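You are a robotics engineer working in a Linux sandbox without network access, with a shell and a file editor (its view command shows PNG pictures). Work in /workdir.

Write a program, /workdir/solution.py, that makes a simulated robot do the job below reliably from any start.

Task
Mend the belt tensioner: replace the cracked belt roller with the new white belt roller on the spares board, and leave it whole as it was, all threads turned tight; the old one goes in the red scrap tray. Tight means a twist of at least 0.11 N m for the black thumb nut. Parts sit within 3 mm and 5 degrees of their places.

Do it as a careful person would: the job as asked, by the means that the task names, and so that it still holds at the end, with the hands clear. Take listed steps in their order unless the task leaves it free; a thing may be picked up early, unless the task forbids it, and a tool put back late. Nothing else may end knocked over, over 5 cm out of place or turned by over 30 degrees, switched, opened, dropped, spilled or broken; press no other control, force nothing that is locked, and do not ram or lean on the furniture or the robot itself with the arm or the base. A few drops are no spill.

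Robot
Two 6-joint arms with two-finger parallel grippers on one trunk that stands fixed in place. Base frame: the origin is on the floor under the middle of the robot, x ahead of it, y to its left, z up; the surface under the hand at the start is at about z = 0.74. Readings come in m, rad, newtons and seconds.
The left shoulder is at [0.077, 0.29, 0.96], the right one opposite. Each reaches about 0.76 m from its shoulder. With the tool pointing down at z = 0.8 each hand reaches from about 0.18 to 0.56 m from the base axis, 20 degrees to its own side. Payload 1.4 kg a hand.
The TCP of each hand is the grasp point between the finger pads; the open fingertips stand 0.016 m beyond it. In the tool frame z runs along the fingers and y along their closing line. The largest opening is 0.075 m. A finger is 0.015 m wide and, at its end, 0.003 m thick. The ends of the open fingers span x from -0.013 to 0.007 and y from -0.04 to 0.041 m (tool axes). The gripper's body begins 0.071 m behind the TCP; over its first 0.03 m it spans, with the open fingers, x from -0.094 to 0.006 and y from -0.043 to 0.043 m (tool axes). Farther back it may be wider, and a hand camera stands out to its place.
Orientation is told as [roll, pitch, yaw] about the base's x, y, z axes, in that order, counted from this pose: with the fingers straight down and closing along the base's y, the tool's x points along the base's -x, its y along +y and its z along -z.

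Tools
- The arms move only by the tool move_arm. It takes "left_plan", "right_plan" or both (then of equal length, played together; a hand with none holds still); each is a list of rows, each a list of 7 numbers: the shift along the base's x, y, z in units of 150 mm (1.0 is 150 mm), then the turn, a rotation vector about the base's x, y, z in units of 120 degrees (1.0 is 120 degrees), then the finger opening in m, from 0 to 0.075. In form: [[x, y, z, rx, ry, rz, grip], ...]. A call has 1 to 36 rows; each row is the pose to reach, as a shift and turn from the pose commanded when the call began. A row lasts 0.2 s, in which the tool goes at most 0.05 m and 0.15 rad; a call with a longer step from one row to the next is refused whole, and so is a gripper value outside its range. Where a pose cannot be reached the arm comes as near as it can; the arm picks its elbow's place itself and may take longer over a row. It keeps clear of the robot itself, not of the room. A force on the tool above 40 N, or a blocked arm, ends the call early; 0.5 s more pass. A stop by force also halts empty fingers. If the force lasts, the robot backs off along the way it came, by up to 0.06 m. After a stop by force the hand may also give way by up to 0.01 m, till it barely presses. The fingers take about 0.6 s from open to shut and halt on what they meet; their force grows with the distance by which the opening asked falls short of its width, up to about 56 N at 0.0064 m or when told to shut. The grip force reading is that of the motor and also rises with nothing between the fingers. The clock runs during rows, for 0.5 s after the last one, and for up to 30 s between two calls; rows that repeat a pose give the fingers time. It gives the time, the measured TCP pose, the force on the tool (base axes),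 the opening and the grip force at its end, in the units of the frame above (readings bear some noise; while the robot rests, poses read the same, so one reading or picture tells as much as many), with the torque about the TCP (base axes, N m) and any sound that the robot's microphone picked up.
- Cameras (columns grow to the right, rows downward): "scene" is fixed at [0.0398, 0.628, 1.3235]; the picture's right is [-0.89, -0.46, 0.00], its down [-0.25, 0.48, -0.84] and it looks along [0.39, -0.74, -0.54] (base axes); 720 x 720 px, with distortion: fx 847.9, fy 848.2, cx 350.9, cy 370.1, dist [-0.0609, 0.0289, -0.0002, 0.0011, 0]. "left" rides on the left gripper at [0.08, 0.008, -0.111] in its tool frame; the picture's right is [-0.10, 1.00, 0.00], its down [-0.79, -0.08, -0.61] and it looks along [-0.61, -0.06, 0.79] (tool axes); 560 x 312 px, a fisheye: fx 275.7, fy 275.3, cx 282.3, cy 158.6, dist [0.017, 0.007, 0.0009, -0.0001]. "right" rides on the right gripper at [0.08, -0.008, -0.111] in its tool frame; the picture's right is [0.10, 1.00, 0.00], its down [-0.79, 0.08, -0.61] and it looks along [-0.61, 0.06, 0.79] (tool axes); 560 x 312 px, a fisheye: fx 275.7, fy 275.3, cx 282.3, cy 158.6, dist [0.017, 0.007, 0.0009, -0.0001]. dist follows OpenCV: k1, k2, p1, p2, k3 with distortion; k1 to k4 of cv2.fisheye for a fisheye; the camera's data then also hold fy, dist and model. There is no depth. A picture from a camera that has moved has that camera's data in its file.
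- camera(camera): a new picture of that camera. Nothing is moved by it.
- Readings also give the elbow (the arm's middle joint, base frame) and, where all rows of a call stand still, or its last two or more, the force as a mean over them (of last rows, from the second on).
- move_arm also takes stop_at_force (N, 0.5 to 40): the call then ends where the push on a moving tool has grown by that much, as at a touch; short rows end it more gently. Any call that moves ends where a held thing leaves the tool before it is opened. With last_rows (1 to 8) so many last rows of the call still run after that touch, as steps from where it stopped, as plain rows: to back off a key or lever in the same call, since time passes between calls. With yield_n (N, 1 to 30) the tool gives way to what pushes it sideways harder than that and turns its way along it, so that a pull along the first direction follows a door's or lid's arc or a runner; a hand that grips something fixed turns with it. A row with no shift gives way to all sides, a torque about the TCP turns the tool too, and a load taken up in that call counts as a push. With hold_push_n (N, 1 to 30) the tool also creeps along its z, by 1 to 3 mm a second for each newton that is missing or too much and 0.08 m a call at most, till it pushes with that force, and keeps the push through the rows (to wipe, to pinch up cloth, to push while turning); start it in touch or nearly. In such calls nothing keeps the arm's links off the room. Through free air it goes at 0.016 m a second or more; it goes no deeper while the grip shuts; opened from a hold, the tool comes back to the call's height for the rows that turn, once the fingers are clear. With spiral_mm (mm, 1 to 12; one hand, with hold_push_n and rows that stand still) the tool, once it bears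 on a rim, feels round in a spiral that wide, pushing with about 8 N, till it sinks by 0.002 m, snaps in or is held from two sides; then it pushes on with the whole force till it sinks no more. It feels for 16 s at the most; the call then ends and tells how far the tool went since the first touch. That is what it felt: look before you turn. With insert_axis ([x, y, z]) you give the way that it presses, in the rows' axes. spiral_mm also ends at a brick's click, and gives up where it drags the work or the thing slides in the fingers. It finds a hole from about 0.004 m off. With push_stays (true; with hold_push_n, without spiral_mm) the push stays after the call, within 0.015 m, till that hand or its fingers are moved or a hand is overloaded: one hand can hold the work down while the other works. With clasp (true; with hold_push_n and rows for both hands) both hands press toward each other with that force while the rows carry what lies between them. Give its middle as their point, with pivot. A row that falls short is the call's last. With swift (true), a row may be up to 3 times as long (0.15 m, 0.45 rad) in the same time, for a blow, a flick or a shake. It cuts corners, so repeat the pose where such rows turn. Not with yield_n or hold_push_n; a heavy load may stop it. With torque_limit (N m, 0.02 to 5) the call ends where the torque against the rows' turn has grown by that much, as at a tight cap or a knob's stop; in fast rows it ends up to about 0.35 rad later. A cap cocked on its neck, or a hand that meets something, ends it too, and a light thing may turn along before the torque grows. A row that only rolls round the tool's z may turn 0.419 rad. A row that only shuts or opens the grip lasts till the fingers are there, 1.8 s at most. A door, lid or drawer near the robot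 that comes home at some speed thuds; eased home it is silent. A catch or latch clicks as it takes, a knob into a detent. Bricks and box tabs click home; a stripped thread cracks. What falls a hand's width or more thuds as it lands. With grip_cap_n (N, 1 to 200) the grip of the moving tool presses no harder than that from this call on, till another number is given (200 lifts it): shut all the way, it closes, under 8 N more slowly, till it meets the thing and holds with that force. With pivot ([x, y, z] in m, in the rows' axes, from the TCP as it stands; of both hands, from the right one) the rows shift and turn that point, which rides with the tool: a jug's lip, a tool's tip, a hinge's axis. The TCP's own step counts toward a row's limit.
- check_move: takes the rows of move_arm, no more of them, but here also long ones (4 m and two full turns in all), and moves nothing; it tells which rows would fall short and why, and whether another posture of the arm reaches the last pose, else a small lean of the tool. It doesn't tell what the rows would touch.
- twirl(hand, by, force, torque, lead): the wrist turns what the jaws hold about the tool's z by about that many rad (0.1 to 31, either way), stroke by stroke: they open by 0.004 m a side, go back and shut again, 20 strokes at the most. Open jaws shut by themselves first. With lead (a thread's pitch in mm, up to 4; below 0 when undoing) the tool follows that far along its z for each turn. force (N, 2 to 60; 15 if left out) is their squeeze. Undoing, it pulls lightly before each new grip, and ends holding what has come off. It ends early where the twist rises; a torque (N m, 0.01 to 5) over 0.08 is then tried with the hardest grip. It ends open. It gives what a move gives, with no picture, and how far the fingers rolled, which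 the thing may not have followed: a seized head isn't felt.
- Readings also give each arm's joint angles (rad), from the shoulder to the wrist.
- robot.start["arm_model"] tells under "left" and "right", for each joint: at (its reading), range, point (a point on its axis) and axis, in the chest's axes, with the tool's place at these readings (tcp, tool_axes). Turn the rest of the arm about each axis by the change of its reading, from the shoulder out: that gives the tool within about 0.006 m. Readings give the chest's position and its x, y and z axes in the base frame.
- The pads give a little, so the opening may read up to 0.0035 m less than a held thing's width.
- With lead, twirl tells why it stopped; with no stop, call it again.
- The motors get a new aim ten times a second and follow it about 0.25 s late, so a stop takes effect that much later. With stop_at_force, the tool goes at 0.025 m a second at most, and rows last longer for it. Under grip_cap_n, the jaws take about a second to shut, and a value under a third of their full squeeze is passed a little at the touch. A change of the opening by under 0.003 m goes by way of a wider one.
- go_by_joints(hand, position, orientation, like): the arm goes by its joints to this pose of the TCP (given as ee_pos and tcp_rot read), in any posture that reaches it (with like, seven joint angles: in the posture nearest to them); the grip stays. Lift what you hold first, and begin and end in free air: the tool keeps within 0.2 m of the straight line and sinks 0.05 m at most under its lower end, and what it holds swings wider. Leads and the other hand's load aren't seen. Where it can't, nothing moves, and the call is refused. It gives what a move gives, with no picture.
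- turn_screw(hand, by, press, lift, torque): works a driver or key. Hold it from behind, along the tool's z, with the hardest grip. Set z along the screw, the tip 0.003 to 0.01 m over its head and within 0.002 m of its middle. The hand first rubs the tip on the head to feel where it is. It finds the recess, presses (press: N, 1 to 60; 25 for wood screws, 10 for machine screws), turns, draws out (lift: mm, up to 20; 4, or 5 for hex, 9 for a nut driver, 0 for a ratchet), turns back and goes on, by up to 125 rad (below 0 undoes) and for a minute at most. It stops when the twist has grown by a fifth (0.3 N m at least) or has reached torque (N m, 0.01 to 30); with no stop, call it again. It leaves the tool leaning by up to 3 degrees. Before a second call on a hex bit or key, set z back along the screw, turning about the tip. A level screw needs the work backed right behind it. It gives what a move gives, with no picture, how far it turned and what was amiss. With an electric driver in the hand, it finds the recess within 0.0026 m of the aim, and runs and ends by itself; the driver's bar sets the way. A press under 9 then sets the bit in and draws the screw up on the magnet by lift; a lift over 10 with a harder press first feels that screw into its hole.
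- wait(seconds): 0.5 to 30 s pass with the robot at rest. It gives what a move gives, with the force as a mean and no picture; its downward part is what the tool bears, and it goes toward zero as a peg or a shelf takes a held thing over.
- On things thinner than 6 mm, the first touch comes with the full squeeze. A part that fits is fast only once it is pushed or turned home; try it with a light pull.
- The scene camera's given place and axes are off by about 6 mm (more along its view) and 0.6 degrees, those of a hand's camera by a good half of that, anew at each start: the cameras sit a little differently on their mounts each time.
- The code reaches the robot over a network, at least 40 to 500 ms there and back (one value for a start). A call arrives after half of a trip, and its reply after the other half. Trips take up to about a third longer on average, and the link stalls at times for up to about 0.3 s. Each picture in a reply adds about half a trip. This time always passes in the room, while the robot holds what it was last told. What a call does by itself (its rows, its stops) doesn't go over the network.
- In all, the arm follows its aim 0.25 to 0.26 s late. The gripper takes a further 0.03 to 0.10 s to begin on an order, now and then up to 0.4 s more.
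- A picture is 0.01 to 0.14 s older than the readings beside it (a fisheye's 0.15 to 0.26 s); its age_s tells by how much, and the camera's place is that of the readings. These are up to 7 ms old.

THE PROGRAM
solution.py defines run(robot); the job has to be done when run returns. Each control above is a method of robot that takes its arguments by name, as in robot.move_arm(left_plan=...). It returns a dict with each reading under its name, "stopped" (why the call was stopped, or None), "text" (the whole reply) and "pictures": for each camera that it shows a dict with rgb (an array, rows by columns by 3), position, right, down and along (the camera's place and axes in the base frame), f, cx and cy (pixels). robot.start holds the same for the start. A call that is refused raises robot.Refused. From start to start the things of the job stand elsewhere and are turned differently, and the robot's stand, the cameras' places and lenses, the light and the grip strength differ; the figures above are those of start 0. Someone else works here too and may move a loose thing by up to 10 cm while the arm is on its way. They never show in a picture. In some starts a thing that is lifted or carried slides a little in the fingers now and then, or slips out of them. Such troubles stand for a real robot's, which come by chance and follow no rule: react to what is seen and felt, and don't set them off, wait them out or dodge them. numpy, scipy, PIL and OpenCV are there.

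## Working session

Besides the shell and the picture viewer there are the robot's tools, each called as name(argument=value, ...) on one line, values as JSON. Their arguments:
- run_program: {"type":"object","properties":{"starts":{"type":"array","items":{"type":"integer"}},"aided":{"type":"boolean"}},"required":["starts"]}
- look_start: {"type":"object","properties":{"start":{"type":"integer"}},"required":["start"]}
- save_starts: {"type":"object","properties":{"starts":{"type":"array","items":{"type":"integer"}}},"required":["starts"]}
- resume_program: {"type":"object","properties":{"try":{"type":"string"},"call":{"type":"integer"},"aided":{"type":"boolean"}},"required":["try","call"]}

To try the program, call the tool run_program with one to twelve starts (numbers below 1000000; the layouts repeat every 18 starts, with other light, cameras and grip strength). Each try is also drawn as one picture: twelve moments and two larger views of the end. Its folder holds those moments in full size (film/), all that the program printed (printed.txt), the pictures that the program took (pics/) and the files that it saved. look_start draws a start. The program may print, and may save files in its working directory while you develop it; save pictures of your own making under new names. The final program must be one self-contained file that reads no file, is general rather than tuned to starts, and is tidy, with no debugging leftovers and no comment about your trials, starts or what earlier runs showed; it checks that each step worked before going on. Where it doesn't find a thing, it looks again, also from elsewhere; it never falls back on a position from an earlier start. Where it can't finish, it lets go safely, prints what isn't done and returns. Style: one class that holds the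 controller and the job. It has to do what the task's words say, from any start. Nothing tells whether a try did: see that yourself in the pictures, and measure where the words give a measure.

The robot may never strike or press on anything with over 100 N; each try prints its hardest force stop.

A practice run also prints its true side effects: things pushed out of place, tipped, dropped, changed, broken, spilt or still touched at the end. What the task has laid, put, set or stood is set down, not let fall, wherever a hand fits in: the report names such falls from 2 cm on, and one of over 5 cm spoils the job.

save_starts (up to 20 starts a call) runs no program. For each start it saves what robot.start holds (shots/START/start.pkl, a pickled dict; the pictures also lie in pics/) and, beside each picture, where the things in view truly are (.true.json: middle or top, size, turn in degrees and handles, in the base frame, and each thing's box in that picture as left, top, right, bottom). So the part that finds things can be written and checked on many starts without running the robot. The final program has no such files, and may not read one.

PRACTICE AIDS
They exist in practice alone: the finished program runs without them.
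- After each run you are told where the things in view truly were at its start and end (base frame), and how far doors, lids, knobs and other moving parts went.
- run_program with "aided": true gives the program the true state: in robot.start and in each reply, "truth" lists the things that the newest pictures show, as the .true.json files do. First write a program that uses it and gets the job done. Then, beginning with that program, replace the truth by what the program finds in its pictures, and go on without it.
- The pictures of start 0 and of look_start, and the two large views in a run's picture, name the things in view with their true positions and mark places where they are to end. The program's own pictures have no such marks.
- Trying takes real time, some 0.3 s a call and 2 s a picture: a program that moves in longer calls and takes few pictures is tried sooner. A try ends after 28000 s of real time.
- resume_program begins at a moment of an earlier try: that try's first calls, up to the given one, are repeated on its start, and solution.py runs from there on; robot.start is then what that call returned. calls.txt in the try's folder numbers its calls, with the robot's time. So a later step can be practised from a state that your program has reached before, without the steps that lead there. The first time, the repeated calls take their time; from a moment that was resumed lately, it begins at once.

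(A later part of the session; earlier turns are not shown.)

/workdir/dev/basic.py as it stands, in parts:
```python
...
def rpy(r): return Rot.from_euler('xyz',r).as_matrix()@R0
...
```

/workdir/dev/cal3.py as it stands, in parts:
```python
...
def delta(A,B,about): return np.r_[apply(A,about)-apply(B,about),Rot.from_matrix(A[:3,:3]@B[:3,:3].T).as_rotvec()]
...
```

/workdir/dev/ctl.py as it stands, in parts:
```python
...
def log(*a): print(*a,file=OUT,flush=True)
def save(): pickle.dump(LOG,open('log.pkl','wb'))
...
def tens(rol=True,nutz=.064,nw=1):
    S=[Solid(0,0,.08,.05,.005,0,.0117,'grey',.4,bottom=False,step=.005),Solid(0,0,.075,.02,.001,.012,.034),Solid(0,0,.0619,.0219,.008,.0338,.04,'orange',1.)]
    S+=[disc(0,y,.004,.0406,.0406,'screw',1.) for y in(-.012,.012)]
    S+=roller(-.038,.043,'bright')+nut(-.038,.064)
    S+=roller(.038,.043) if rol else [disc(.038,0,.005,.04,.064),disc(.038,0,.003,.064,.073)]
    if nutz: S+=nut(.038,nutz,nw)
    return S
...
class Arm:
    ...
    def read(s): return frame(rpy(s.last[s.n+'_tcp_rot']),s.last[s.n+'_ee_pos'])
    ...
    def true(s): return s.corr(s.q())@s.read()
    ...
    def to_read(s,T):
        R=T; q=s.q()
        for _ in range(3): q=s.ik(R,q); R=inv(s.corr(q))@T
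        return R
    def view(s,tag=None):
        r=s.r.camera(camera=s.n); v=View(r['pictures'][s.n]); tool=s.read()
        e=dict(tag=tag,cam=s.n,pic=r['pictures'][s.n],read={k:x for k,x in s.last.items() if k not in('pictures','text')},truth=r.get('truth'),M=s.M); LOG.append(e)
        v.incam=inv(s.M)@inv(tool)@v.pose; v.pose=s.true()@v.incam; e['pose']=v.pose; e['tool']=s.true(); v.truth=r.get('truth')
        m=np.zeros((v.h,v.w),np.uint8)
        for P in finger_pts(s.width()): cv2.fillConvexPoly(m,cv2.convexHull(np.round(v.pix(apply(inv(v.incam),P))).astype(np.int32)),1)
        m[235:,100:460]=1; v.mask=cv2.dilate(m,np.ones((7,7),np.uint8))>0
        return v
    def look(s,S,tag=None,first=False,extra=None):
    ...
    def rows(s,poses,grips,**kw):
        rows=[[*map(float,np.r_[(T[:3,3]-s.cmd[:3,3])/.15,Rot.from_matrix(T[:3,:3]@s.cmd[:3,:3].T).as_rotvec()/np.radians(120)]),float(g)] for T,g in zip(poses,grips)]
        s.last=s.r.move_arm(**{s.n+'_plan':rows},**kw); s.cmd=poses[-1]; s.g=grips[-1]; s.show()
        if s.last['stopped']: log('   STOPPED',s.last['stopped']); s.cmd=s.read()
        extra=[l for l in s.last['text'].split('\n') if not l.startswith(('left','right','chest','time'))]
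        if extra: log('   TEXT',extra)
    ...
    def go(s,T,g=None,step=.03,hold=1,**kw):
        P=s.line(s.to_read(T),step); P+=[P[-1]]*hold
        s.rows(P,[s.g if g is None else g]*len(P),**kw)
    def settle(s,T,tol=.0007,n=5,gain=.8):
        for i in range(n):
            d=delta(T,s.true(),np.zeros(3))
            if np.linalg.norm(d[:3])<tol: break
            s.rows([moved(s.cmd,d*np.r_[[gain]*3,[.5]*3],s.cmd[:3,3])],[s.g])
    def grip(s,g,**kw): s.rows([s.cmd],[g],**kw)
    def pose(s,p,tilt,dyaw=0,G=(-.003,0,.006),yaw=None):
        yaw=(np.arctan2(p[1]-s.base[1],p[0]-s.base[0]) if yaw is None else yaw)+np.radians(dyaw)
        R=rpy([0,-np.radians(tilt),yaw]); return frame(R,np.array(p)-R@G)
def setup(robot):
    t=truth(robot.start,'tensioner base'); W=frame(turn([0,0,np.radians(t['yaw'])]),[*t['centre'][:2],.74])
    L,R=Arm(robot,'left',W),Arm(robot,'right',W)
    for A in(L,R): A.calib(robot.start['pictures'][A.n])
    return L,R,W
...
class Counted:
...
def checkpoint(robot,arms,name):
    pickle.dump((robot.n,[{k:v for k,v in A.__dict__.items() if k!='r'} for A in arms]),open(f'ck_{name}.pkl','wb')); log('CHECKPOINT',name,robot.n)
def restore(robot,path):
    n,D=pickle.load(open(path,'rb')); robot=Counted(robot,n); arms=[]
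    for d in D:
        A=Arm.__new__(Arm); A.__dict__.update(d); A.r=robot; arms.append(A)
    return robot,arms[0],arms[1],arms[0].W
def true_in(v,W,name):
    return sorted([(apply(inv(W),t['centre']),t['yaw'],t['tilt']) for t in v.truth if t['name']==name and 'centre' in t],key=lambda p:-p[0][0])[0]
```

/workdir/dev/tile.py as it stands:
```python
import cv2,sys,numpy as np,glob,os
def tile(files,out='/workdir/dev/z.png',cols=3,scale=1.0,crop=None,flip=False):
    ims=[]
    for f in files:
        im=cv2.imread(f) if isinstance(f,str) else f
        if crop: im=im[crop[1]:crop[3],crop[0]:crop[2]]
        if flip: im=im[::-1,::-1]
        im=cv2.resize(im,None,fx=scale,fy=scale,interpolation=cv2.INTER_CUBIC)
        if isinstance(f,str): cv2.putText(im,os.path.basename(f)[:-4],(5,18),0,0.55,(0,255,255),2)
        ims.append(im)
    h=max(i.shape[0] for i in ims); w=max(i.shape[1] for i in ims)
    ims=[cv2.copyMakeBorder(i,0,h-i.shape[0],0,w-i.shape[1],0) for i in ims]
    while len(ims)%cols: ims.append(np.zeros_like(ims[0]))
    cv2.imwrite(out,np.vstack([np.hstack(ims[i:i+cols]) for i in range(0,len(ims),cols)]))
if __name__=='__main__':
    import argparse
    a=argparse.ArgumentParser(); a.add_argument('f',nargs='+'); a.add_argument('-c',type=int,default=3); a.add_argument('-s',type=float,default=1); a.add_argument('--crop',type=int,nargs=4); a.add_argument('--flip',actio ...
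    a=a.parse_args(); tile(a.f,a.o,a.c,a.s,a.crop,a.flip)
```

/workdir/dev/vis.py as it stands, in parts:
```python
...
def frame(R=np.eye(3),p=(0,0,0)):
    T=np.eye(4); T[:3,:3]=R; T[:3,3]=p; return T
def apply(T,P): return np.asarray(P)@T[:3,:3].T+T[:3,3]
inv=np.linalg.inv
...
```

View /workdir/start0/pics/000_scene.png

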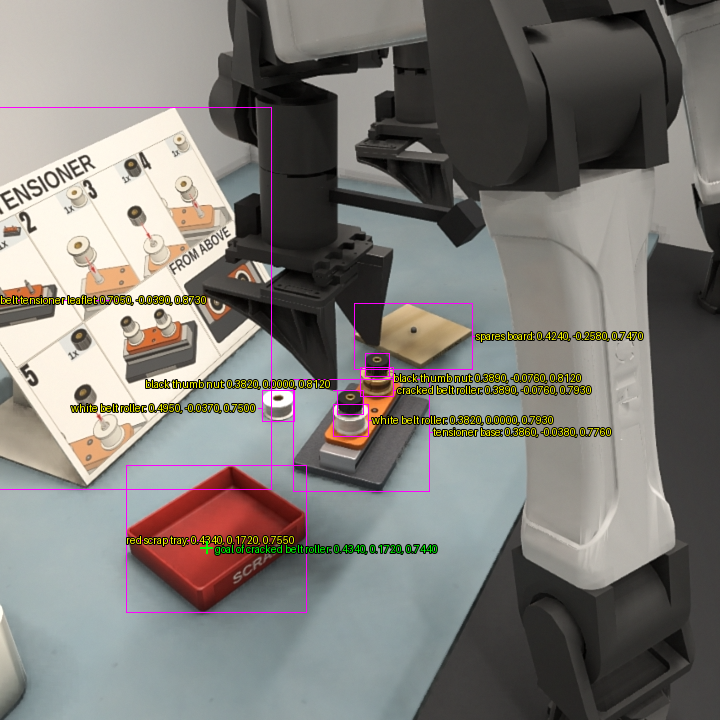

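```bash
cd /workdir; ls runs/008_start0 runs/008_start0/pics | head -50; tail -20 runs/008_start0/log.txt; python3 -c "
import json
for t in json.load(open('shots/0/pics/000_right.true.json')) : print(t)
" | cut -c1-400; python3 dev/tile.py shots/0/pics/000_left.png shots/0/pics/000_right.png -c 1 -s 2
```

```text
runs/008_start0:
calls.txt
ck_off.pkl
film
film.png
log.pkl
log.txt
pics
printed.txt
solution.py

runs/008_start0/pics:
000_left.json
000_left.png
000_right.json
000_right.png
000_scene.json
000_scene.png
003_right.json
003_right.png
006_right.json
006_right.png
008_right.json
008_right.png
011_right.json
011_right.png
013_right.json
013_right.png
104_right.json
104_right.png
112_right.json
112_right.png
120_right.json
120_right.png
128_right.json
128_right.png
130_right.json
130_right.png
132_right.json
132_right.png
   right t 202.0 rel [42.8  0.6 86.9] lag [ 0.4 -0.8  0.  -0.1 -0.3 -2.1] F [2.8, 2.9, 3.3] [-0.04, -0.04, -0.1] w 0.0249 20.6
   right t 202.9 rel [42.3  0.7 89.1] lag [ 0.5 -0.3 -3.8 -0.1 -0.2 -0.6] F [0.6, -0.1, -4.6] [0.0, -0.09, -0.09] w 0.0249 21.0
PULL 16 6.044444444444444 2.2 [0.6, -0.1, -4.6] (array([ 0.03802971, -0.00131953,  0.079     ]), -61.0, 0) (array([-0.00008716, -0.00099619,  0.036     ]), -85.0, 0)
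   right t 203.8 rel [42.5  0.5 87.3] lag [ 0.3 -0.5  0.4 -0.1 -0.2 -0.6] F [1.2, 0.9, 2.5] [-0.08, 0.06, -0.04] w 0.0249 21.0
   right t 204.8 rel [43.9  0.8 87. ] lag [ 0.8 -1.9  0.1 -0.1 -0.2 -0.7] F [1.5, 1.7, 1.5] [-0.06, -0.01, -0.07] w 0.0398 0.0
   right t 209.0 rel [34.4 -2.9 85.7] lag [ 0.2  1.3 -1.1  0.5 -0.1  2.1] F [1.8, 1.7, -0.5] [0.09, 0.01, 0.05] w 0.0398 0.1
   right t 211.0 rel [36.3 -4.5 86.5] lag [-1.2 -0.8 -0.5 -0.   0.3  0.6] F [4.8, 3.2, 2.7] [-0.05, 0.03, 0.02] w 0.0249 21.6
   right t 215.2 rel [41.5  0.7 87.1] lag [ 0.4  0.5 -0.1  0.2 -0.3 -2. ] F [-0.7, 0.0, 1.7] [-0.02, -0.09, -0.05] w 0.0249 22.0
   right t 216.2 rel [43.   1.3 89.2] lag [ 1.1 -1.  -4.  -0.2 -0.2 -0.7] F [-0.9, 0.2, -3.5] [0.04, -0.04, -0.02] w 0.0249 21.5
PULL 17 6.4 2.1 [-0.9, 0.2, -3.5] (array([ 0.03802971, -0.00131953,  0.08      ]), 69.0, 0) (array([-0.00008716, -0.00099619,  0.036     ]), -85.0, 0)
   right t 217.0 rel [42.8  0.2 86.5] lag [-0.  -0.8 -0.7 -0.1 -0.3 -0.5] F [2.9, 2.6, 1.2] [-0.03, 0.04, -0.05] w 0.0249 21.8
   right t 218.0 rel [42.1  0.2 86.6] lag [-0.1 -0.1 -0.6 -0.2 -0.3 -0.4] F [-1.0, -0.9, -1.1] [-0.03, 0.0, -0.01] w 0.0403 0.1
   right t 222.2 rel [33.5 -3.2 86.9] lag [-0.3  2.2 -0.3  0.3 -0.2  1.9] F [1.2, 1.0, 0.2] [0.11, 0.0, 0.09] w 0.0403 0.0
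   right t 223.8 rel [36.1 -4.8 86.9] lag [-1.6 -0.6 -0.5 -0.   0.3  0.4] F [1.2, 1.0, 1.9] [-0.05, 0.02, 0.04] w 0.0247 21.0
   right t 228.0 rel [42.3  0.9 87.4] lag [ 0.7 -0.3 -0.2  0.2  0.1 -2.1] F [-5.1, -4.0, 0.1] [0.01, -0.07, -0.11] w 0.0247 20.8
   right t 228.9 rel [42.1  1.3 91.3] lag [ 1.  -0.1 -2.4  0.1  0.1 -0.7] F [3.9, 1.4, -3.9] [0.02, -0.05, -0.05] w 0.0247 20.3
PULL 18 6.7555555555555555 3.8 [3.9, 1.4, -3.9] (array([ 0.03811687, -0.00032333,  0.082     ]), -163.0, 0) (array([-0.00008716, -0.00099619,  0.036     ]), -85.0, 0)
CHECKPOINT off 98
   right t 230.6 rel [ 43.5   0.4 116.9] lag [ 0.3 -1.5 -3.5  0.   0.1 -0.7] F [1.1, -0.1, -3.4] [-0.01, -0.04, -0.05] w 0.0247 20.4
   right t 233.6 rel [ 39.4  -5.  119. ] lag [-1.6  0.4 -1.6 -0.   0.6  1. ] F [-4.4, -3.3, -1.3] [0.04, 0.08, 0.05] w 0.0247 20.6
time_s
things
```

View /workdir/dev/z.png

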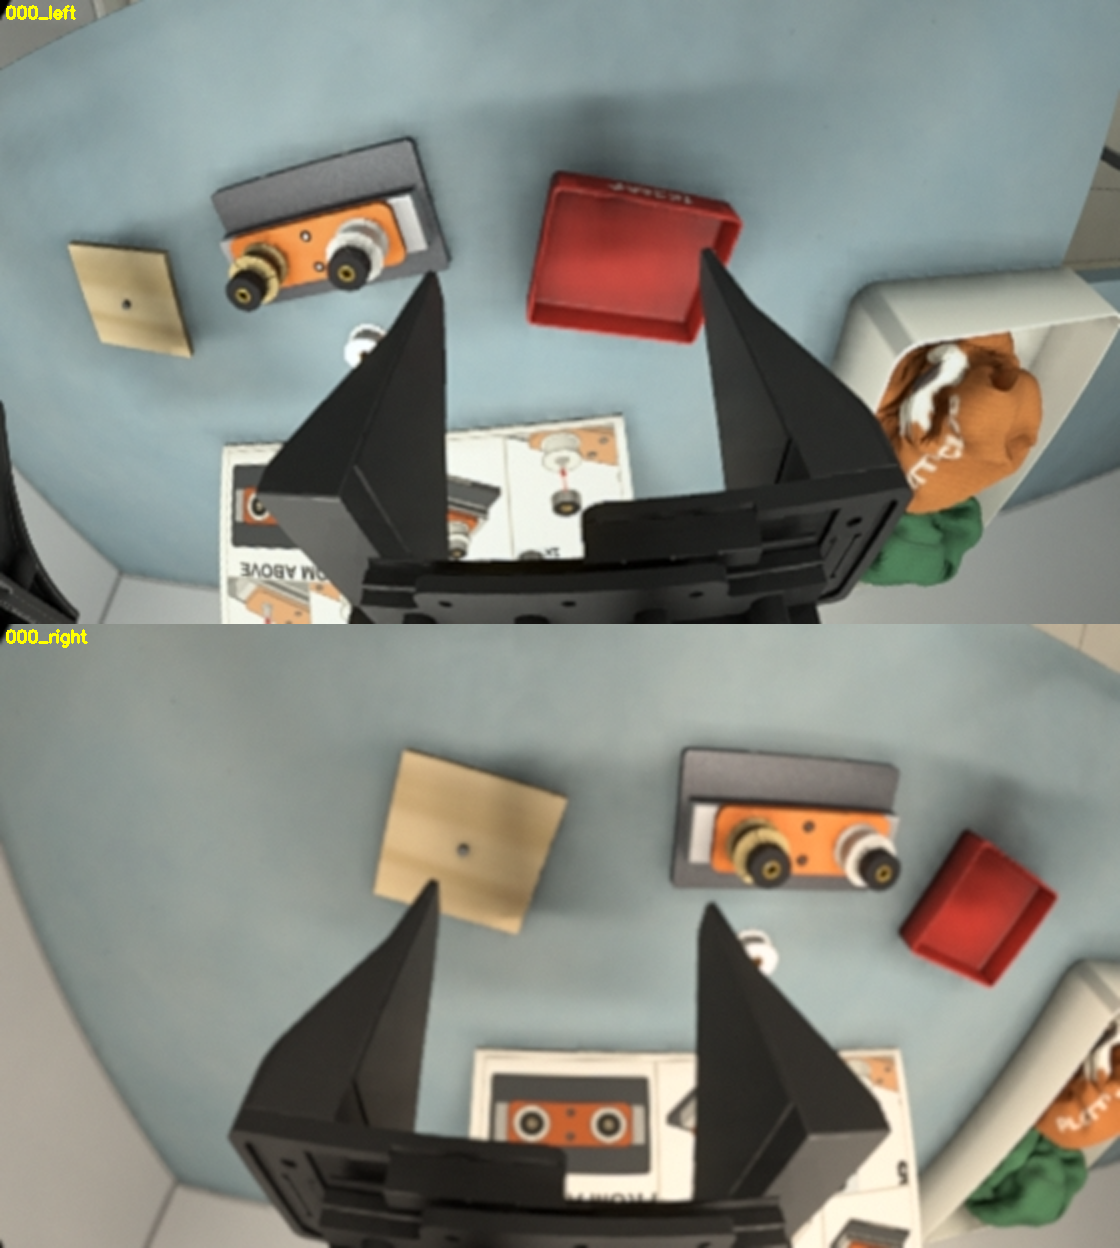

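```bash
cd /workdir; cat > solution.py <<'EOF'
import sys; sys.path.insert(0,'/workdir/dev')
from ctl import *
def run(robot):
    robot,L,R,W=restore(robot,'/workdir/runs/008_start0/ck_off.pkl'); A=R
    P=lambda z,d=(0,0):apply(W,[.038+d[0],-.001+d[1],z]); tilt=10; h=65
    def st(tag):
        v=A.view(); log('STATE',tag,[ (np.round(t[0]*1e3,1),t[1],t[2]) for t in (true_in(v,W,'black thumb nut'),true_in(v,W,'tensioner base'))])
    try:
      A.go(A.pose(P(.115),tilt,h),step=.01); st('up')
      T=A.pose(P(.090),tilt,h); A.go(T,step=.01); A.settle(T); st('above')
      A.rows([A.cmd]*10,[0]*10,hold_push_n=3,insert_axis=[0,0,-1]); st('pressed')
      A.cmd=A.read()
      z=apply(inv(W),apply(A.true(),[-.003,0,.006]))[2]; log('z',z)
      turned=0
      for k in range(24):
        if k: A.grip(0.0,grip_cap_n=25)
        poses=[A.to_read(A.pose(P(z-.001-.001*a/360),tilt,h-a)) for a in np.linspace(0,2*h,18)[1:]]
        A.rows(poses,[0]*len(poses),torque_limit=.15); turned+=2*h-2; z-=.001*(2*h-2)/360
        stop=A.last['stopped'] or 'torque' in A.last['text'].split('chest')[-1]
        if k<4 or k>16 or stop: st(k)
        if stop: log(A.last['text']); break
        A.grip(.04)
        poses=[A.to_read(A.pose(P(z),tilt,h-a)) for a in np.linspace(2*h,0,18)[1:]]
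        A.rows(poses,[.04]*len(poses))
        if k==15: checkpoint(robot,(L,R),'near'); log('z',z)
    finally: save()
EOF
```

```text
(no output)
```

resume_program(try="runs/008_start0", call=98, aided=true)

```text
start 0: the program ran to its end; ended at 430 s after 77 calls; force stops 0; side effects: tensioner worn is still touched; tensioner nut b is still touched; picture: runs/009_start0/film.png
truly, at the start (base frame, m): tensioner base middle [0.386, -0.038, 0.776], turned -85.0 degrees; white belt roller middle [0.382, 0.0, 0.793], turned -85.0 degrees; white belt roller middle [0.495, -0.037, 0.75], turned -144.0 degrees; black thumb nut middle [0.382, 0.0, 0.812], turned -85.0 degrees; black thumb nut middle [0.389, -0.076, 0.812], turned -85.0 degrees; cracked belt roller middle [0.389, -0.076, 0.793], turned -85.0 degrees; red scrap tray top [0.434, 0.172, 0.744], turned 75.0 degrees; spares board middle [0.424, -0.258, 0.747], turned -105.0 degrees; red scrap tray middle [0.434, 0.172, 0.755], turned -105.0 degrees; belt tensioner leaflet middle [0.705, -0.039, 0.873], turned -88.0 degrees
truly, at the end (base frame, m): tensioner base middle [0.385, -0.038, 0.776], turned -86.0 degrees; white belt roller middle [0.382, -0.001, 0.793], turned -86.0 degrees; white belt roller middle [0.495, -0.037, 0.75], turned -144.0 degrees; black thumb nut middle [0.382, 0.0, 0.812], turned -86.0 degrees; black thumb nut middle [0.388, -0.076, 0.812], turned -157.0 degrees; cracked belt roller middle [0.389, -0.076, 0.793], turned 176.0 degrees; red scrap tray top [0.434, 0.172, 0.744], turned 75.0 degrees; spares board middle [0.424, -0.258, 0.747], turned -105.0 degrees; red scrap tray middle [0.434, 0.172, 0.755], turned -105.0 degrees; belt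 tensioner leaflet middle [0.705, -0.039, 0.873], turned -88.0 degrees; orange t-shirt middle [0.603, 0.492, 0.788], its own corners (two of the hem, then the upper outer ends) [[0.697, 0.501, 0.748], [0.593, 0.473, 0.746], [0.684, 0.621, 0.756], [0.672, 0.433, 0.745]], the middle of its top edge [0.493, 0.525, 0.748], 12% lying open
```

```bash
cd /workdir; cut -c1-230 runs/009_start0/log.txt | awk 'NR<32 || NR>62'
```

```text
   right t 230.5 rel [ 43.1  -0.6 117.4] lag [ 0.2 -1.2 -3.   0.1  0.1 -0.7] F [1.0, 0.4, -3.7] [-0.01, -0.04, -0.11] w 0.0249 20.8
STATE up [(array([ 38.9,  -2.4, 107. ]), -163.0, 0), (array([-0.1, -1. , 36. ]), -85.0, 0)]
   right t 232.1 rel [42.1 -3.2 95.8] lag [-2.4 -0.4  0.3 -0.2  0.2 -0.4] F [-2.2, -3.1, 1.8] [-0.05, 0.03, -0.03] w 0.0249 21.3
   right t 232.9 rel [42.4 -1.1 95.6] lag [-2.3 -0.8  0.5 -0.1  0.2 -0.7] F [-0.9, -0.9, 1.9] [-0.05, 0.09, -0.05] w 0.0249 20.9
STATE above [(array([36.9, -3.2, 87. ]), -163.0, 0), (array([-0.1, -1. , 36. ]), -85.0, 0)]
   right t 235.6 rel [42.6  0.2 89. ] lag [-0.9 -0.8 -6.  -0.1 -0.1 -0.6] F [-0.3, -0.5, 2.9] [-0.03, 0.1, -0.02] w 0.0249 20.9
STATE pressed [(array([36.9, -2.2, 80. ]), -163.0, 0), (array([-0.1, -1. , 36. ]), -85.0, 0)]
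z 0.08356285283236209
   right t 240.9 rel [35.2 -5.9 86.2] lag [-1.7  0.3 -1.5 -0.2  0.2  1.8] F [4.1, 1.9, 3.4] [0.04, 0.14, 0.11] w 0.0246 21.9
STATE 0 [(array([38. , -1.3, 78. ]), 70.0, 0), (array([-0.1, -1. , 36. ]), -86.0, 0)]
   right t 242.0 rel [36.  -6.4 85.3] lag [-2.1 -0.5 -2.4 -0.1  0.1  1.1] F [1.4, 1.0, -0.6] [-0.02, 0.09, 0.06] w 0.0398 0.0
   right t 246.2 rel [42.8  1.3 87.3] lag [ 2.1 -0.6 -1.2  0.1 -0.5 -1.6] F [-5.3, -4.6, 0.0] [-0.04, -0.08, -0.07] w 0.0398 0.1
   right t 247.8 rel [42.2  0.1 87.4] lag [ 0.9 -0.1 -1.2 -0.2  0.   0.3] F [-0.6, -0.7, 1.8] [0.06, 0.02, -0.05] w 0.0248 22.0
   right t 252.4 rel [36.3 -5.6 86.5] lag [-1.3 -0.7 -0.7 -0.3 -0.1  2.9] F [-3.0, -1.9, 4.8] [-0.13, 0.17, 0.11] w 0.0248 21.6
STATE 1 [(array([38. , -1.3, 77. ]), -58.0, 0), (array([-0.1, -1. , 36. ]), -86.0, 0)]
   right t 253.5 rel [35.2 -4.2 86.1] lag [ 0.   0.5 -1.1 -0.1 -0.1  1.4] F [-4.6, -3.9, 0.1] [0.0, 0.01, 0.05] w 0.0398 0.1
   right t 257.7 rel [42.6  2.  86.6] lag [ 2.8 -0.4 -1.5  0.  -0.6 -1.6] F [-0.4, 0.9, -0.3] [-0.01, -0.05, -0.04] w 0.0398 0.1
   right t 259.2 rel [42.2  0.1 86.3] lag [ 0.9 -0.1 -1.9 -0.1 -0.1  0. ] F [-5.7, -4.8, 0.6] [0.05, -0.13, 0.01] w 0.0248 21.1
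   right t 264.2 rel [35.7 -6.  86. ] lag [-1.8 -0.1 -1.  -0.4  0.   3.1] F [2.9, 0.6, 4.3] [-0.1, 0.16, 0.11] w 0.0248 21.0
STATE 2 [(array([38. , -1.3, 77. ]), 173.0, 0), (array([-0.1, -1. , 36. ]), -86.0, 0)]
   right t 265.3 rel [35.  -5.2 85.8] lag [-1.1  0.6 -1.1 -0.2 -0.1  1.3] F [0.9, 0.2, 1.9] [-0.01, 0.08, 0.08] w 0.04 0.1
   right t 269.5 rel [42.9  0.9 86.3] lag [ 1.8 -0.8 -1.5  0.  -0.3 -1.4] F [-5.1, -3.4, 0.2] [0.0, -0.09, -0.03] w 0.04 0.0
   right t 271.1 rel [43.4  0.7 85.9] lag [ 1.6 -1.3 -1.9 -0.2 -0.2  0.1] F [1.3, 1.3, 0.5] [-0.02, 0.0, -0.09] w 0.0245 21.7
   right t 275.7 rel [35.7 -5.9 84.8] lag [-1.7 -0.2 -1.8 -0.2  0.3  2.8] F [-6.6, -5.5, 1.2] [0.12, 0.0, 0.09] w 0.0245 21.2
STATE 3 [(array([38. , -1.3, 76. ]), 46.0, 0), (array([-0.1, -1. , 36. ]), -86.0, 0)]
   right t 276.8 rel [35.1 -5.5 85.1] lag [-1.3  0.5 -1.5  0.   0.2  1. ] F [0.7, 1.1, 2.2] [-0.02, 0.06, 0.08] w 0.0399 0.0
   right t 281.0 rel [42.3  0.9 85.9] lag [ 1.7 -0.2 -1.6 -0.  -0.5 -1.4] F [-0.2, -0.4, 0.6] [-0.02, -0.09, -0.05] w 0.0399 0.1
   right t 282.6 rel [42.5  0.5 85.8] lag [ 1.3 -0.4 -1.7 -0.1 -0.3  0.1] F [5.3, 2.8, 2.6] [-0.07, 0.07, -0.08] w 0.025 21.7
   right t 287.6 rel [35.7 -5.9 85.4] lag [-1.7 -0.2 -1.  -0.3  0.4  2.9] F [-5.3, -4.1, 2.8] [0.17, 0.0, 0.11] w 0.0249 20.8
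   right t 288.8 rel [35.2 -5.5 85.3] lag [-1.3  0.4 -1.  -0.2  0.3  1.2] F [1.4, 0.5, 1.9] [-0.02, 0.07, 0.13] w 0.0399 0.0
   right t 293.0 rel [41.8  2.  86.7] lag [ 2.7  0.4 -0.3 -0.  -0.4 -1.5] F [-6.1, -4.8, 0.9] [-0.03, -0.07, -0.08] w 0.0399 0.1
   right t 387.6 rel [42.4  1.9 83. ] lag [ 2.6 -0.1 -1.2  0.1 -0.7 -1.4] F [-5.7, -3.9, 0.0] [-0.03, -0.03, -0.05] w 0.0401 0.0
   right t 389.2 rel [41.7  0.3 82.9] lag [ 0.9  0.4 -1.4 -0.2 -0.1  0.4] F [5.0, 1.9, 2.5] [0.08, 0.0, 0.0] w 0.0249 20.9
   right t 394.2 rel [36.4 -5.2 82. ] lag [-0.9 -0.7 -1.  -0.3 -0.1  2.9] F [-2.3, -2.2, 4.7] [-0.14, 0.23, 0.11] w 0.025 20.9
   right t 395.2 rel [34.9 -2.7 81.7] lag [ 1.5  1.  -1.2  0.  -0.4  1.1] F [-0.8, 0.6, 1.9] [0.0, 0.03, 0.06] w 0.0397 0.1
   right t 399.4 rel [42.9  1.8 81.9] lag [ 2.6 -0.6 -1.9 -0.  -0.5 -1.4] F [-4.5, -3.6, -0.4] [-0.04, -0.05, -0.06] w 0.0397 0.0
   right t 401.3 rel [43.   0.8 82.3] lag [ 1.6 -0.8 -1.6 -0.1 -0.1 -0. ] F [2.9, 2.2, 3.7] [-0.01, 0.0, -0.11] w 0.0244 21.2
   right t 405.9 rel [35.7 -5.9 81.3] lag [-1.6 -0.1 -1.3 -0.1  0.1  3. ] F [4.0, 2.8, 5.5] [0.05, 0.07, 0.08] w 0.0244 21.5
   right t 406.9 rel [35.5 -5.6 80.3] lag [-1.3  0.1 -2.3  0.1  0.2  1.3] F [-4.9, -4.4, 0.5] [0.06, 0.06, 0.05] w 0.0397 0.1
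   right t 411.1 rel [42.2  1.5 81.7] lag [ 2.2 -0.  -1.8 -0.  -0.5 -1.5] F [-5.3, -4.0, 0.6] [-0.03, -0.07, -0.09] w 0.0397 0.0
   right t 412.7 rel [42.   0.4 82. ] lag [ 1.1  0.1 -1.6 -0.1 -0.1  0.3] F [-1.0, -1.7, 1.4] [0.02, 0.04, -0.01] w 0.0249 22.2
   right t 417.3 rel [36.1 -5.5 81.4] lag [-1.2 -0.5 -0.9 -0.2  0.   3. ] F [-2.7, -3.2, 4.0] [0.05, 0.07, 0.09] w 0.0249 21.3
   right t 418.3 rel [35.3 -6.2 80. ] lag [-2.   0.2 -2.3  0.   0.   1.3] F [1.1, 0.3, 1.1] [-0.01, 0.04, 0.04] w 0.0399 0.1
   right t 422.5 rel [41.6  1.  80.8] lag [ 1.7  0.6 -2.3  0.1 -0.5 -1.3] F [1.2, 0.6, 1.0] [-0.05, -0.05, -0.11] w 0.0399 0.1
CHECKPOINT near 172
z 0.07787396394347323
   right t 424.0 rel [42.3  0.5 81.5] lag [ 1.2 -0.2 -1.6 -0.1 -0.3  0.1] F [5.2, 4.0, 2.6] [-0.09, 0.21, -0.05] w 0.0252 21.4
   right t 429.4 rel [38.5 -6.1 81.3] lag [-1.6 -2.7 -0.6 -2.1 -0.7 27.5] F [0.4, 0.9, 1.8] [-0.19, 0.19, -0.28] w 0.0253 21.5
   STOPPED stopped in row 15 (right hand): the torque grew by the amount asked; the commanded pose is now the measured one
   TEXT ['stopped in row 15 (right hand): the torque grew by the amount asked; the commanded pose is now the measured one']
STATE 16 [(array([38. , -1.3, 72. ]), -157.0, 0), (array([-0.1, -1. , 36. ]), -86.0, 0)]
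time_s: 429.4
left_ee_pos: [0.281, 0.3796, 0.9993]
left_tcp_rot: [0.0, -0.004, 0.002]
left_contact_force: [-0.7, 0.0, -1.1]
left_torque: [0.01, 0.0, 0.0]
left_gripper_width: 0.075
left_grasp_force: 0.1
left_joint angles: [-0.293, 0.016, 0.0, 1.731, 1.391, 1.569, -0.291]
left_elbow: [0.0843, 0.3052, 1.2257]
right_ee_pos: [0.3828, -0.0623, 0.8241]
right_tcp_rot: [0.033, -0.248, -0.045]
right_contact_force: [0.4, 0.9, 1.8]
right_torque: [-0.19, 0.19, -0.28]
right_gripper_width: 0.0253
right_grasp_force: 21.5
right_joint angles: [0.621, 0.555, 0.0, 1.735, 0.635, 1.698, 0.649]
right_elbow: [0.1885, -0.2082, 1.1833]
right joints allow a turn about the tool's z of: [1.396, -2.793]
chest position: [-0.0001, 0.0, 0.96]
chest axes: [[1.0, 0.0, 0.0], [0.0, 1.0, 0.0], [0.0, 0.0, 1.0]]
stopped in row 15 (right hand): the torque grew by the amount asked; the commanded pose is now the measured one
```

```bash
cd /workdir; for d in runs/*; do echo $d $(stat -c '%y' $d/solution.py $d/printed.txt $d/film.png | cut -c12-19) $(tail -1 $d/calls.txt | cut -c1-80) pics $(ls $d/pics/*.png | wc -l); done; head -30 runs/009_start0/calls.txt | cut -c1-150; ps aux | head -20
```

```text
runs/002_start1 pics 3
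runs/003_start0 05:35:58 05:36:30 00:00:00 36 28.0 s camera pics 10
runs/004_start0 05:38:52 05:40:10 00:00:00 41 55.0 s camera pics 22
runs/004_start13 05:38:54 05:40:13 00:00:00 41 54.1 s camera pics 22
runs/004_start17 05:39:33 05:40:52 00:00:00 41 67.5 s camera pics 22
runs/004_start4 05:39:31 05:40:49 00:00:00 41 67.7 s camera pics 22
runs/004_start5 05:38:51 05:40:15 00:00:00 41 59.5 s camera pics 22
runs/004_start8 05:38:52 05:40:14 00:00:00 41 57.7 s camera pics 22
runs/007_start0 05:54:49 05:54:49 00:00:00 252 308.2 s move_arm pics 38
runs/008_start0 06:02:26 06:02:27 00:00:00 102 233.6 s camera pics 14
runs/009_start0 06:09:31 06:09:32 00:00:00 175 429.4 s camera pics 9
1 2.6 s move_arm
2 4.8 s move_arm
3 4.9 s camera
4 8.1 s move_arm
5 8.1 s camera
6 11.3 s move_arm
7 11.3 s camera
8 14.5 s move_arm
9 14.6 s camera
10 16.3 s move_arm
11 16.4 s camera
12 17.3 s move_arm
13 18.1 s move_arm
14 19.9 s move_arm
15 24.0 s move_arm
16 25.0 s move_arm
17 29.2 s move_arm
18 30.8 s move_arm
19 35.0 s move_arm
20 36.0 s move_arm
21 40.1 s move_arm
22 41.7 s move_arm
23 46.4 s move_arm
24 47.2 s move_arm
25 51.4 s move_arm
26 53.0 s move_arm
27 57.1 s move_arm
28 58.1 s move_arm
29 62.5 s move_arm
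30 64.1 s move_arm
USER       PID %CPU %MEM    VSZ   RSS TTY      STAT START   TIME COMMAND
root         1  0.2  0.3  65176 13016 ?        S<Ll 05:28   0:08 /process_api --firecracker-init --addr 0.0.0.0:2024 --max-ws-buffer-size 32768 --block-local-connections --log-vsock-port 5002 --control-vsock-port 5001 --listen-vsock-port 2024 --tcp-readiness-only --auth-required
root         2  0.0  0.0      0     0 ?        S    05:28   0:00 [kthreadd]
root         3  0.0  0.0      0     0 ?        S    05:28   0:00 [pool_workqueue_release]
root         4  0.0  0.0      0     0 ?        I<   05:28   0:00 [kworker/R-rcu_gp]
root         5  0.0  0.0      0     0 ?        I<   05:28   0:00 [kworker/R-sync_wq]
root         6  0.0  0.0      0     0 ?        I<   05:28   0:00 [kworker/R-kvfree_rcu_reclaim]
root         7  0.0  0.0      0     0 ?        I<   05:28   0:00 [kworker/R-slub_flushwq]
root         8  0.0  0.0      0     0 ?        I<   05:28   0:00 [kworker/R-netns]
root        10  0.0  0.0      0     0 ?        I<   05:28   0:00 [kworker/0:0H-kblockd]
root        12  0.0  0.0      0     0 ?        I    05:28   0:00 [kworker/u8:0-ext4-rsv-conversion]
root        13  0.0  0.0      0     0 ?        I<   05:28   0:00 [kworker/R-mm_percpu_wq]
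root        14  0.0  0.0      0     0 ?        S    05:28   0:00 [ksoftirqd/0]
root        15  0.0  0.0      0     0 ?        I    05:28   0:00 [rcu_preempt]
root        16  0.0  0.0      0     0 ?        S    05:28   0:00 [rcu_exp_par_gp_kthread_worker/0]
root        17  0.0  0.0      0     0 ?        S    05:28   0:00 [rcu_exp_gp_kthread_worker]
root        18  0.0  0.0      0     0 ?        S    05:28   0:00 [migration/0]
root        19  0.0  0.0      0     0 ?        I<   05:28   0:00 [kworker/R-vmap_drain]
root        20  0.0  0.0      0     0 ?        I<   05:28   0:00 [kworker/R-vmap_drain_helpers]
root        21  0.0  0.0      0     0 ?        S    05:28   0:00 [cpuhp/0]stat: cannot statx 'runs/002_start1/solution.py': No such file or directory
stat: cannot statx 'runs/002_start1/printed.txt': No such file or directory
stat: cannot statx 'runs/002_start1/film.png': No such file or directory
tail: cannot open 'runs/002_start1/calls.txt' for reading: No such file or directory
```

```bash
cd /workdir; cat > solution.py <<'EOF'
import sys; sys.path.insert(0,'/workdir/dev')
from ctl import *
K=int(os.getcwd().split('start')[-1])//18
def run(robot):
    robot=Counted(robot)
    L,R,W=setup(robot); A=R
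    L.go(frame(rpy([0,0,0]),[.28,.38,1.0]))
    P=lambda z:apply(W,[.038,0,z]); S=tens(); tilt=10 if K!=5 else 0; h=50
    def st(tag):
        v=A.view(); log('STATE',tag,[ (np.round(t[0]*1e3,1),t[1],t[2]) for t in (true_in(v,W,'black thumb nut'),true_in(v,W,'tensioner base'))])
    for i,(z,dy) in enumerate([(.15,0),(.11,h),(.11,0),(.11,-h)]):
        A.go(A.pose(P(z),tilt,dy),hold=2); A.look(S,(z,dy),first=i==0)
    z=.0755
    def yaw(): return np.degrees(A.last['right_tcp_rot'][2])
    def sweep(a0,a1,step,g=0,**kw):
        n=int(np.ceil(abs(a1-a0)/step)); poses=[A.to_read(A.pose(P(z),tilt,a)) for a in np.linspace(a0,a1,n+1)[1:]]
        A.rows(poses,[g]*n,**kw); log('   angle',a1,'read yaw',round(yaw(),1),'Tz',A.last['right_torque'][2])
    try:
      T=A.pose(P(z),tilt,-20); A.go(T,g=.04,step=.01); A.look(S); A.settle(T)
      cap=[25,200,25,25,12,25][K]
      A.grip(0.0,grip_cap_n=cap); st('grip'); log('yaw',yaw())
      a=-20
      for k in range(10): sweep(a,a+2,8); a+=2
      st('loosened 20'); sweep(a,50,8); a=50; st('loosened 70')
      if K in(0,1,4):
        sweep(a,4,8); a=4
        for k in range(30):
            sweep(a,a-2,8); a-=2
            if k%4==3: st(k)
      elif K in(2,3):
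        for lim in(.08,.15,.25):
            sweep(a,-50,3 if K==2 else 8,torque_limit=lim); st(('lim',lim)); A.rows([A.cmd],[0]); st('after')
            d=delta(A.true(),A.pose(P(z),tilt,0),np.zeros(3)); a=np.degrees(d[5])
            for k in range(6): sweep(a,a+2,8); a+=2
            st('back 12'); sweep(a,50,8); a=50
      else:
        A.last=robot.twirl(hand='right',by=3.0,torque=.15,lead=1.0); log(A.last['text']); st('twirl')
    finally: save()
EOF
```

```text
(no output)
```

run_program(starts=[0,18,36,54,72,90], aided=true)

```text
start 0: the program ran to its end; ended at 59 s after 69 calls; force stops 0; side effects: tensioner nut b is still touched; picture: runs/010_start0/film.png
truly, at the start (base frame, m): tensioner base middle [0.386, -0.038, 0.776], turned -85.0 degrees; white belt roller middle [0.382, 0.0, 0.793], turned -85.0 degrees; white belt roller middle [0.495, -0.037, 0.75], turned -144.0 degrees; black thumb nut middle [0.382, 0.0, 0.812], turned -85.0 degrees; black thumb nut middle [0.389, -0.076, 0.812], turned -85.0 degrees; cracked belt roller middle [0.389, -0.076, 0.793], turned -85.0 degrees; red scrap tray top [0.434, 0.172, 0.744], turned 75.0 degrees; spares board middle [0.424, -0.258, 0.747], turned -105.0 degrees; red scrap tray middle [0.434, 0.172, 0.755], turned -105.0 degrees; belt tensioner leaflet middle [0.705, -0.039, 0.873], turned -88.0 degrees
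truly, at the end (base frame, m): tensioner base middle [0.386, -0.038, 0.776], turned -85.0 degrees; white belt roller middle [0.382, 0.0, 0.793], turned -85.0 degrees; white belt roller middle [0.495, -0.037, 0.75], turned -144.0 degrees; black thumb nut middle [0.382, 0.0, 0.812], turned -85.0 degrees; black thumb nut middle [0.389, -0.076, 0.812], turned -85.0 degrees; cracked belt roller middle [0.389, -0.076, 0.793], turned -80.0 degrees; red scrap tray top [0.434, 0.172, 0.744], turned 75.0 degrees; spares board middle [0.424, -0.258, 0.747], turned -105.0 degrees; red scrap tray middle [0.434, 0.172, 0.755], turned -105.0 degrees; belt tensioner leaflet middle [0.705, -0.039, 0.873], turned -88.0 degrees; orange t-shirt middle [0.603, 0.492, 0.788], its own corners (two of the hem, then the upper outer ends) [[0.697, 0.501, 0.748], [0.593, 0.473, 0.746], [0.684, 0.621, 0.756], [0.672, 0.433, 0.745]], the middle of its top edge [0.493, 0.525, 0.748], 12% lying open

start 18: the program ran to its end; ended at 61 s after 69 calls; force stops 0; side effects: tensioner nut b is still touched; picture: runs/010_start18/film.png
truly, at the start (base frame, m): tensioner base middle [0.386, -0.038, 0.776], turned -85.0 degrees; white belt roller middle [0.382, 0.0, 0.793], turned -85.0 degrees; white belt roller middle [0.495, -0.037, 0.75], turned -144.0 degrees; black thumb nut middle [0.382, 0.0, 0.812], turned -85.0 degrees; black thumb nut middle [0.389, -0.076, 0.812], turned -85.0 degrees; cracked belt roller middle [0.389, -0.076, 0.793], turned -85.0 degrees; red scrap tray top [0.434, 0.172, 0.744], turned 75.0 degrees; red scrap tray middle [0.434, 0.172, 0.755], turned -105.0 degrees; spares board middle [0.424, -0.258, 0.747], turned -105.0 degrees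; belt tensioner leaflet middle [0.705, -0.039, 0.873], turned -88.0 degrees
truly, at the end (base frame, m): tensioner base middle [0.4, -0.035, 0.776], turned -115.0 degrees; white belt roller middle [0.416, 0.0, 0.793], turned -113.0 degrees; white belt roller middle [0.495, -0.037, 0.75], turned -144.0 degrees; black thumb nut middle [0.416, 0.0, 0.812], turned -115.0 degrees; black thumb nut middle [0.384, -0.069, 0.812], turned -116.0 degrees; cracked belt roller middle [0.384, -0.069, 0.793], turned -115.0 degrees; red scrap tray top [0.434, 0.172, 0.744], turned 75.0 degrees; spares board middle [0.424, -0.258, 0.747], turned -105.0 degrees; red scrap tray middle [0.434, 0.172, 0.755], turned -105.0 degrees; belt tensioner leaflet middle [0.705, -0.039, 0.873], turned -88.0 degrees; orange t-shirt middle [0.603, 0.492, 0.788], its own corners (two of the hem, then the upper outer ends) [[0.697, 0.501, 0.748], [0.593, 0.473, 0.746], [0.684, 0.621, 0.756], [0.672, 0.433, 0.745]], the middle of its top edge [0.493, 0.525, 0.748], 12% lying open

start 36: the program ran to its end; ended at 83 s after 67 calls; force stops 0; side effects: tensioner nut b is still touched; picture: runs/010_start36/film.png
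truly, at the start (base frame, m): tensioner base middle [0.386, -0.038, 0.776], turned -85.0 degrees; white belt roller middle [0.382, 0.0, 0.793], turned -85.0 degrees; white belt roller middle [0.495, -0.037, 0.75], turned -144.0 degrees; black thumb nut middle [0.382, 0.0, 0.812], turned -85.0 degrees; black thumb nut middle [0.389, -0.076, 0.812], turned -85.0 degrees; cracked belt roller middle [0.389, -0.076, 0.793], turned -85.0 degrees; red scrap tray top [0.434, 0.172, 0.744], turned 75.0 degrees; red scrap tray middle [0.434, 0.172, 0.755], turned -105.0 degrees; spares board middle [0.424, -0.258, 0.747], turned -105.0 degrees
truly, at the end (base frame, m): tensioner base middle [0.386, -0.038, 0.776], turned -85.0 degrees; white belt roller middle [0.382, 0.0, 0.793], turned -85.0 degrees; white belt roller middle [0.495, -0.037, 0.75], turned -144.0 degrees; black thumb nut middle [0.382, 0.0, 0.812], turned -85.0 degrees; black thumb nut middle [0.389, -0.076, 0.812], turned -19.0 degrees; cracked belt roller middle [0.389, -0.076, 0.793], turned -85.0 degrees; red scrap tray top [0.434, 0.172, 0.744], turned 75.0 degrees; spares board middle [0.424, -0.258, 0.747], turned -105.0 degrees; red scrap tray middle [0.434, 0.172, 0.755], turned -105.0 degrees; belt tensioner leaflet middle [0.705, -0.039, 0.873], turned -88.0 degrees; orange t-shirt middle [0.603, 0.492, 0.788], its own corners (two of the hem, then the upper outer ends) [[0.697, 0.501, 0.748], [0.593, 0.473, 0.746], [0.684, 0.621, 0.756], [0.672, 0.433, 0.745]], the middle of its top edge [0.493, 0.525, 0.748], 12% lying open

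start 54: the program ran to its end; ended at 64 s after 67 calls; force stops 0; side effects: tensioner worn is still touched; tensioner nut b is still touched; picture: runs/010_start54/film.png
truly, at the start (base frame, m): tensioner base middle [0.386, -0.038, 0.776], turned -85.0 degrees; white belt roller middle [0.382, 0.0, 0.793], turned -85.0 degrees; white belt roller middle [0.495, -0.037, 0.75], turned -144.0 degrees; black thumb nut middle [0.382, 0.0, 0.812], turned -85.0 degrees; black thumb nut middle [0.389, -0.076, 0.812], turned -85.0 degrees; cracked belt roller middle [0.389, -0.076, 0.793], turned -85.0 degrees; red scrap tray top [0.434, 0.172, 0.744], turned 75.0 degrees; red scrap tray middle [0.434, 0.172, 0.755], turned -105.0 degrees; spares board middle [0.424, -0.258, 0.747], turned -105.0 degrees; belt tensioner leaflet middle [0.705, -0.039, 0.873], turned -88.0 degrees
truly, at the end (base frame, m): tensioner base middle [0.386, -0.038, 0.776], turned -85.0 degrees; white belt roller middle [0.382, 0.0, 0.793], turned -85.0 degrees; white belt roller middle [0.495, -0.037, 0.75], turned -144.0 degrees; black thumb nut middle [0.382, 0.0, 0.812], turned -85.0 degrees; black thumb nut middle [0.389, -0.076, 0.812], turned -20.0 degrees; cracked belt roller middle [0.389, -0.076, 0.793], turned -89.0 degrees; red scrap tray top [0.434, 0.172, 0.744], turned 75.0 degrees; spares board middle [0.424, -0.258, 0.747], turned -105.0 degrees; red scrap tray middle [0.434, 0.172, 0.755], turned -105.0 degrees; belt tensioner leaflet middle [0.705, -0.039, 0.873], turned -88.0 degrees; orange t-shirt middle [0.603, 0.492, 0.788], its own corners (two of the hem, then the upper outer ends) [[0.697, 0.501, 0.748], [0.593, 0.473, 0.746], [0.684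, 0.621, 0.756], [0.672, 0.433, 0.745]], the middle of its top edge [0.493, 0.525, 0.748], 12% lying open

start 72: the program ran to its end; ended at 66 s after 69 calls; force stops 0; side effects: tensioner nut b is still touched; picture: runs/010_start72/film.png
truly, at the start (base frame, m): tensioner base middle [0.386, -0.038, 0.776], turned -85.0 degrees; white belt roller middle [0.382, 0.0, 0.793], turned -85.0 degrees; white belt roller middle [0.495, -0.037, 0.75], turned -144.0 degrees; black thumb nut middle [0.382, 0.0, 0.812], turned -85.0 degrees; black thumb nut middle [0.389, -0.075, 0.812], turned -85.0 degrees; cracked belt roller middle [0.389, -0.075, 0.793], turned -85.0 degrees; red scrap tray top [0.434, 0.172, 0.744], turned 75.0 degrees; red scrap tray middle [0.434, 0.172, 0.755], turned -105.0 degrees; spares board middle [0.424, -0.258, 0.747], turned -105.0 degrees; belt tensioner leaflet middle [0.705, -0.038, 0.873], turned -88.0 degrees
truly, at the end (base frame, m): tensioner base middle [0.386, -0.038, 0.776], turned -85.0 degrees; white belt roller middle [0.382, 0.0, 0.793], turned -85.0 degrees; white belt roller middle [0.495, -0.037, 0.75], turned -144.0 degrees; black thumb nut middle [0.382, 0.0, 0.812], turned -85.0 degrees; black thumb nut middle [0.389, -0.075, 0.812], turned -85.0 degrees; cracked belt roller middle [0.389, -0.075, 0.793], turned -85.0 degrees; red scrap tray top [0.434, 0.172, 0.744], turned 75.0 degrees; spares board middle [0.424, -0.258, 0.747], turned -105.0 degrees; red scrap tray middle [0.434, 0.172, 0.755], turned -105.0 degrees; belt tensioner leaflet middle [0.705, -0.038, 0.873], turned -88.0 degrees; orange t-shirt middle [0.603, 0.493, 0.788], its own corners (two of the hem, then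 the upper outer ends) [[0.697, 0.501, 0.748], [0.592, 0.474, 0.746], [0.683, 0.622, 0.756], [0.672, 0.433, 0.745]], the middle of its top edge [0.492, 0.525, 0.748], 12% lying open

start 90: the program ran to its end; ended at 54 s after 33 calls; force stops 0; side effects: none; picture: runs/010_start90/film.png
truly, at the start (base frame, m): tensioner base middle [0.386, -0.038, 0.776], turned -85.0 degrees; white belt roller middle [0.382, 0.0, 0.793], turned -85.0 degrees; white belt roller middle [0.495, -0.037, 0.75], turned -144.0 degrees; black thumb nut middle [0.382, 0.0, 0.812], turned -85.0 degrees; black thumb nut middle [0.389, -0.076, 0.812], turned -85.0 degrees; cracked belt roller middle [0.389, -0.076, 0.793], turned -85.0 degrees; red scrap tray top [0.434, 0.172, 0.744], turned 75.0 degrees; spares board middle [0.424, -0.258, 0.747], turned -105.0 degrees; red scrap tray middle [0.434, 0.172, 0.755], turned -105.0 degrees; belt tensioner leaflet middle [0.705, -0.039, 0.873], turned -88.0 degrees
truly, at the end (base frame, m): tensioner base middle [0.386, -0.038, 0.776], turned -85.0 degrees; white belt roller middle [0.382, 0.0, 0.793], turned -85.0 degrees; white belt roller middle [0.495, -0.037, 0.75], turned -144.0 degrees; black thumb nut middle [0.382, 0.0, 0.812], turned -85.0 degrees; black thumb nut middle [0.389, -0.076, 0.812], turned -79.0 degrees; cracked belt roller middle [0.389, -0.076, 0.793], turned -69.0 degrees; red scrap tray top [0.434, 0.172, 0.744], turned 75.0 degrees; spares board middle [0.424, -0.258, 0.747], turned -105.0 degrees; red scrap tray middle [0.434, 0.172, 0.755], turned -105.0 degrees; belt tensioner leaflet middle [0.705, -0.039, 0.873], turned -88.0 degrees; orange t-shirt middle [0.603, 0.492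, 0.788], its own corners (two of the hem, then the upper outer ends) [[0.697, 0.501, 0.748], [0.593, 0.473, 0.746], [0.684, 0.621, 0.756], [0.672, 0.433, 0.745]], the middle of its top edge [0.493, 0.525, 0.748], 12% lying open
```

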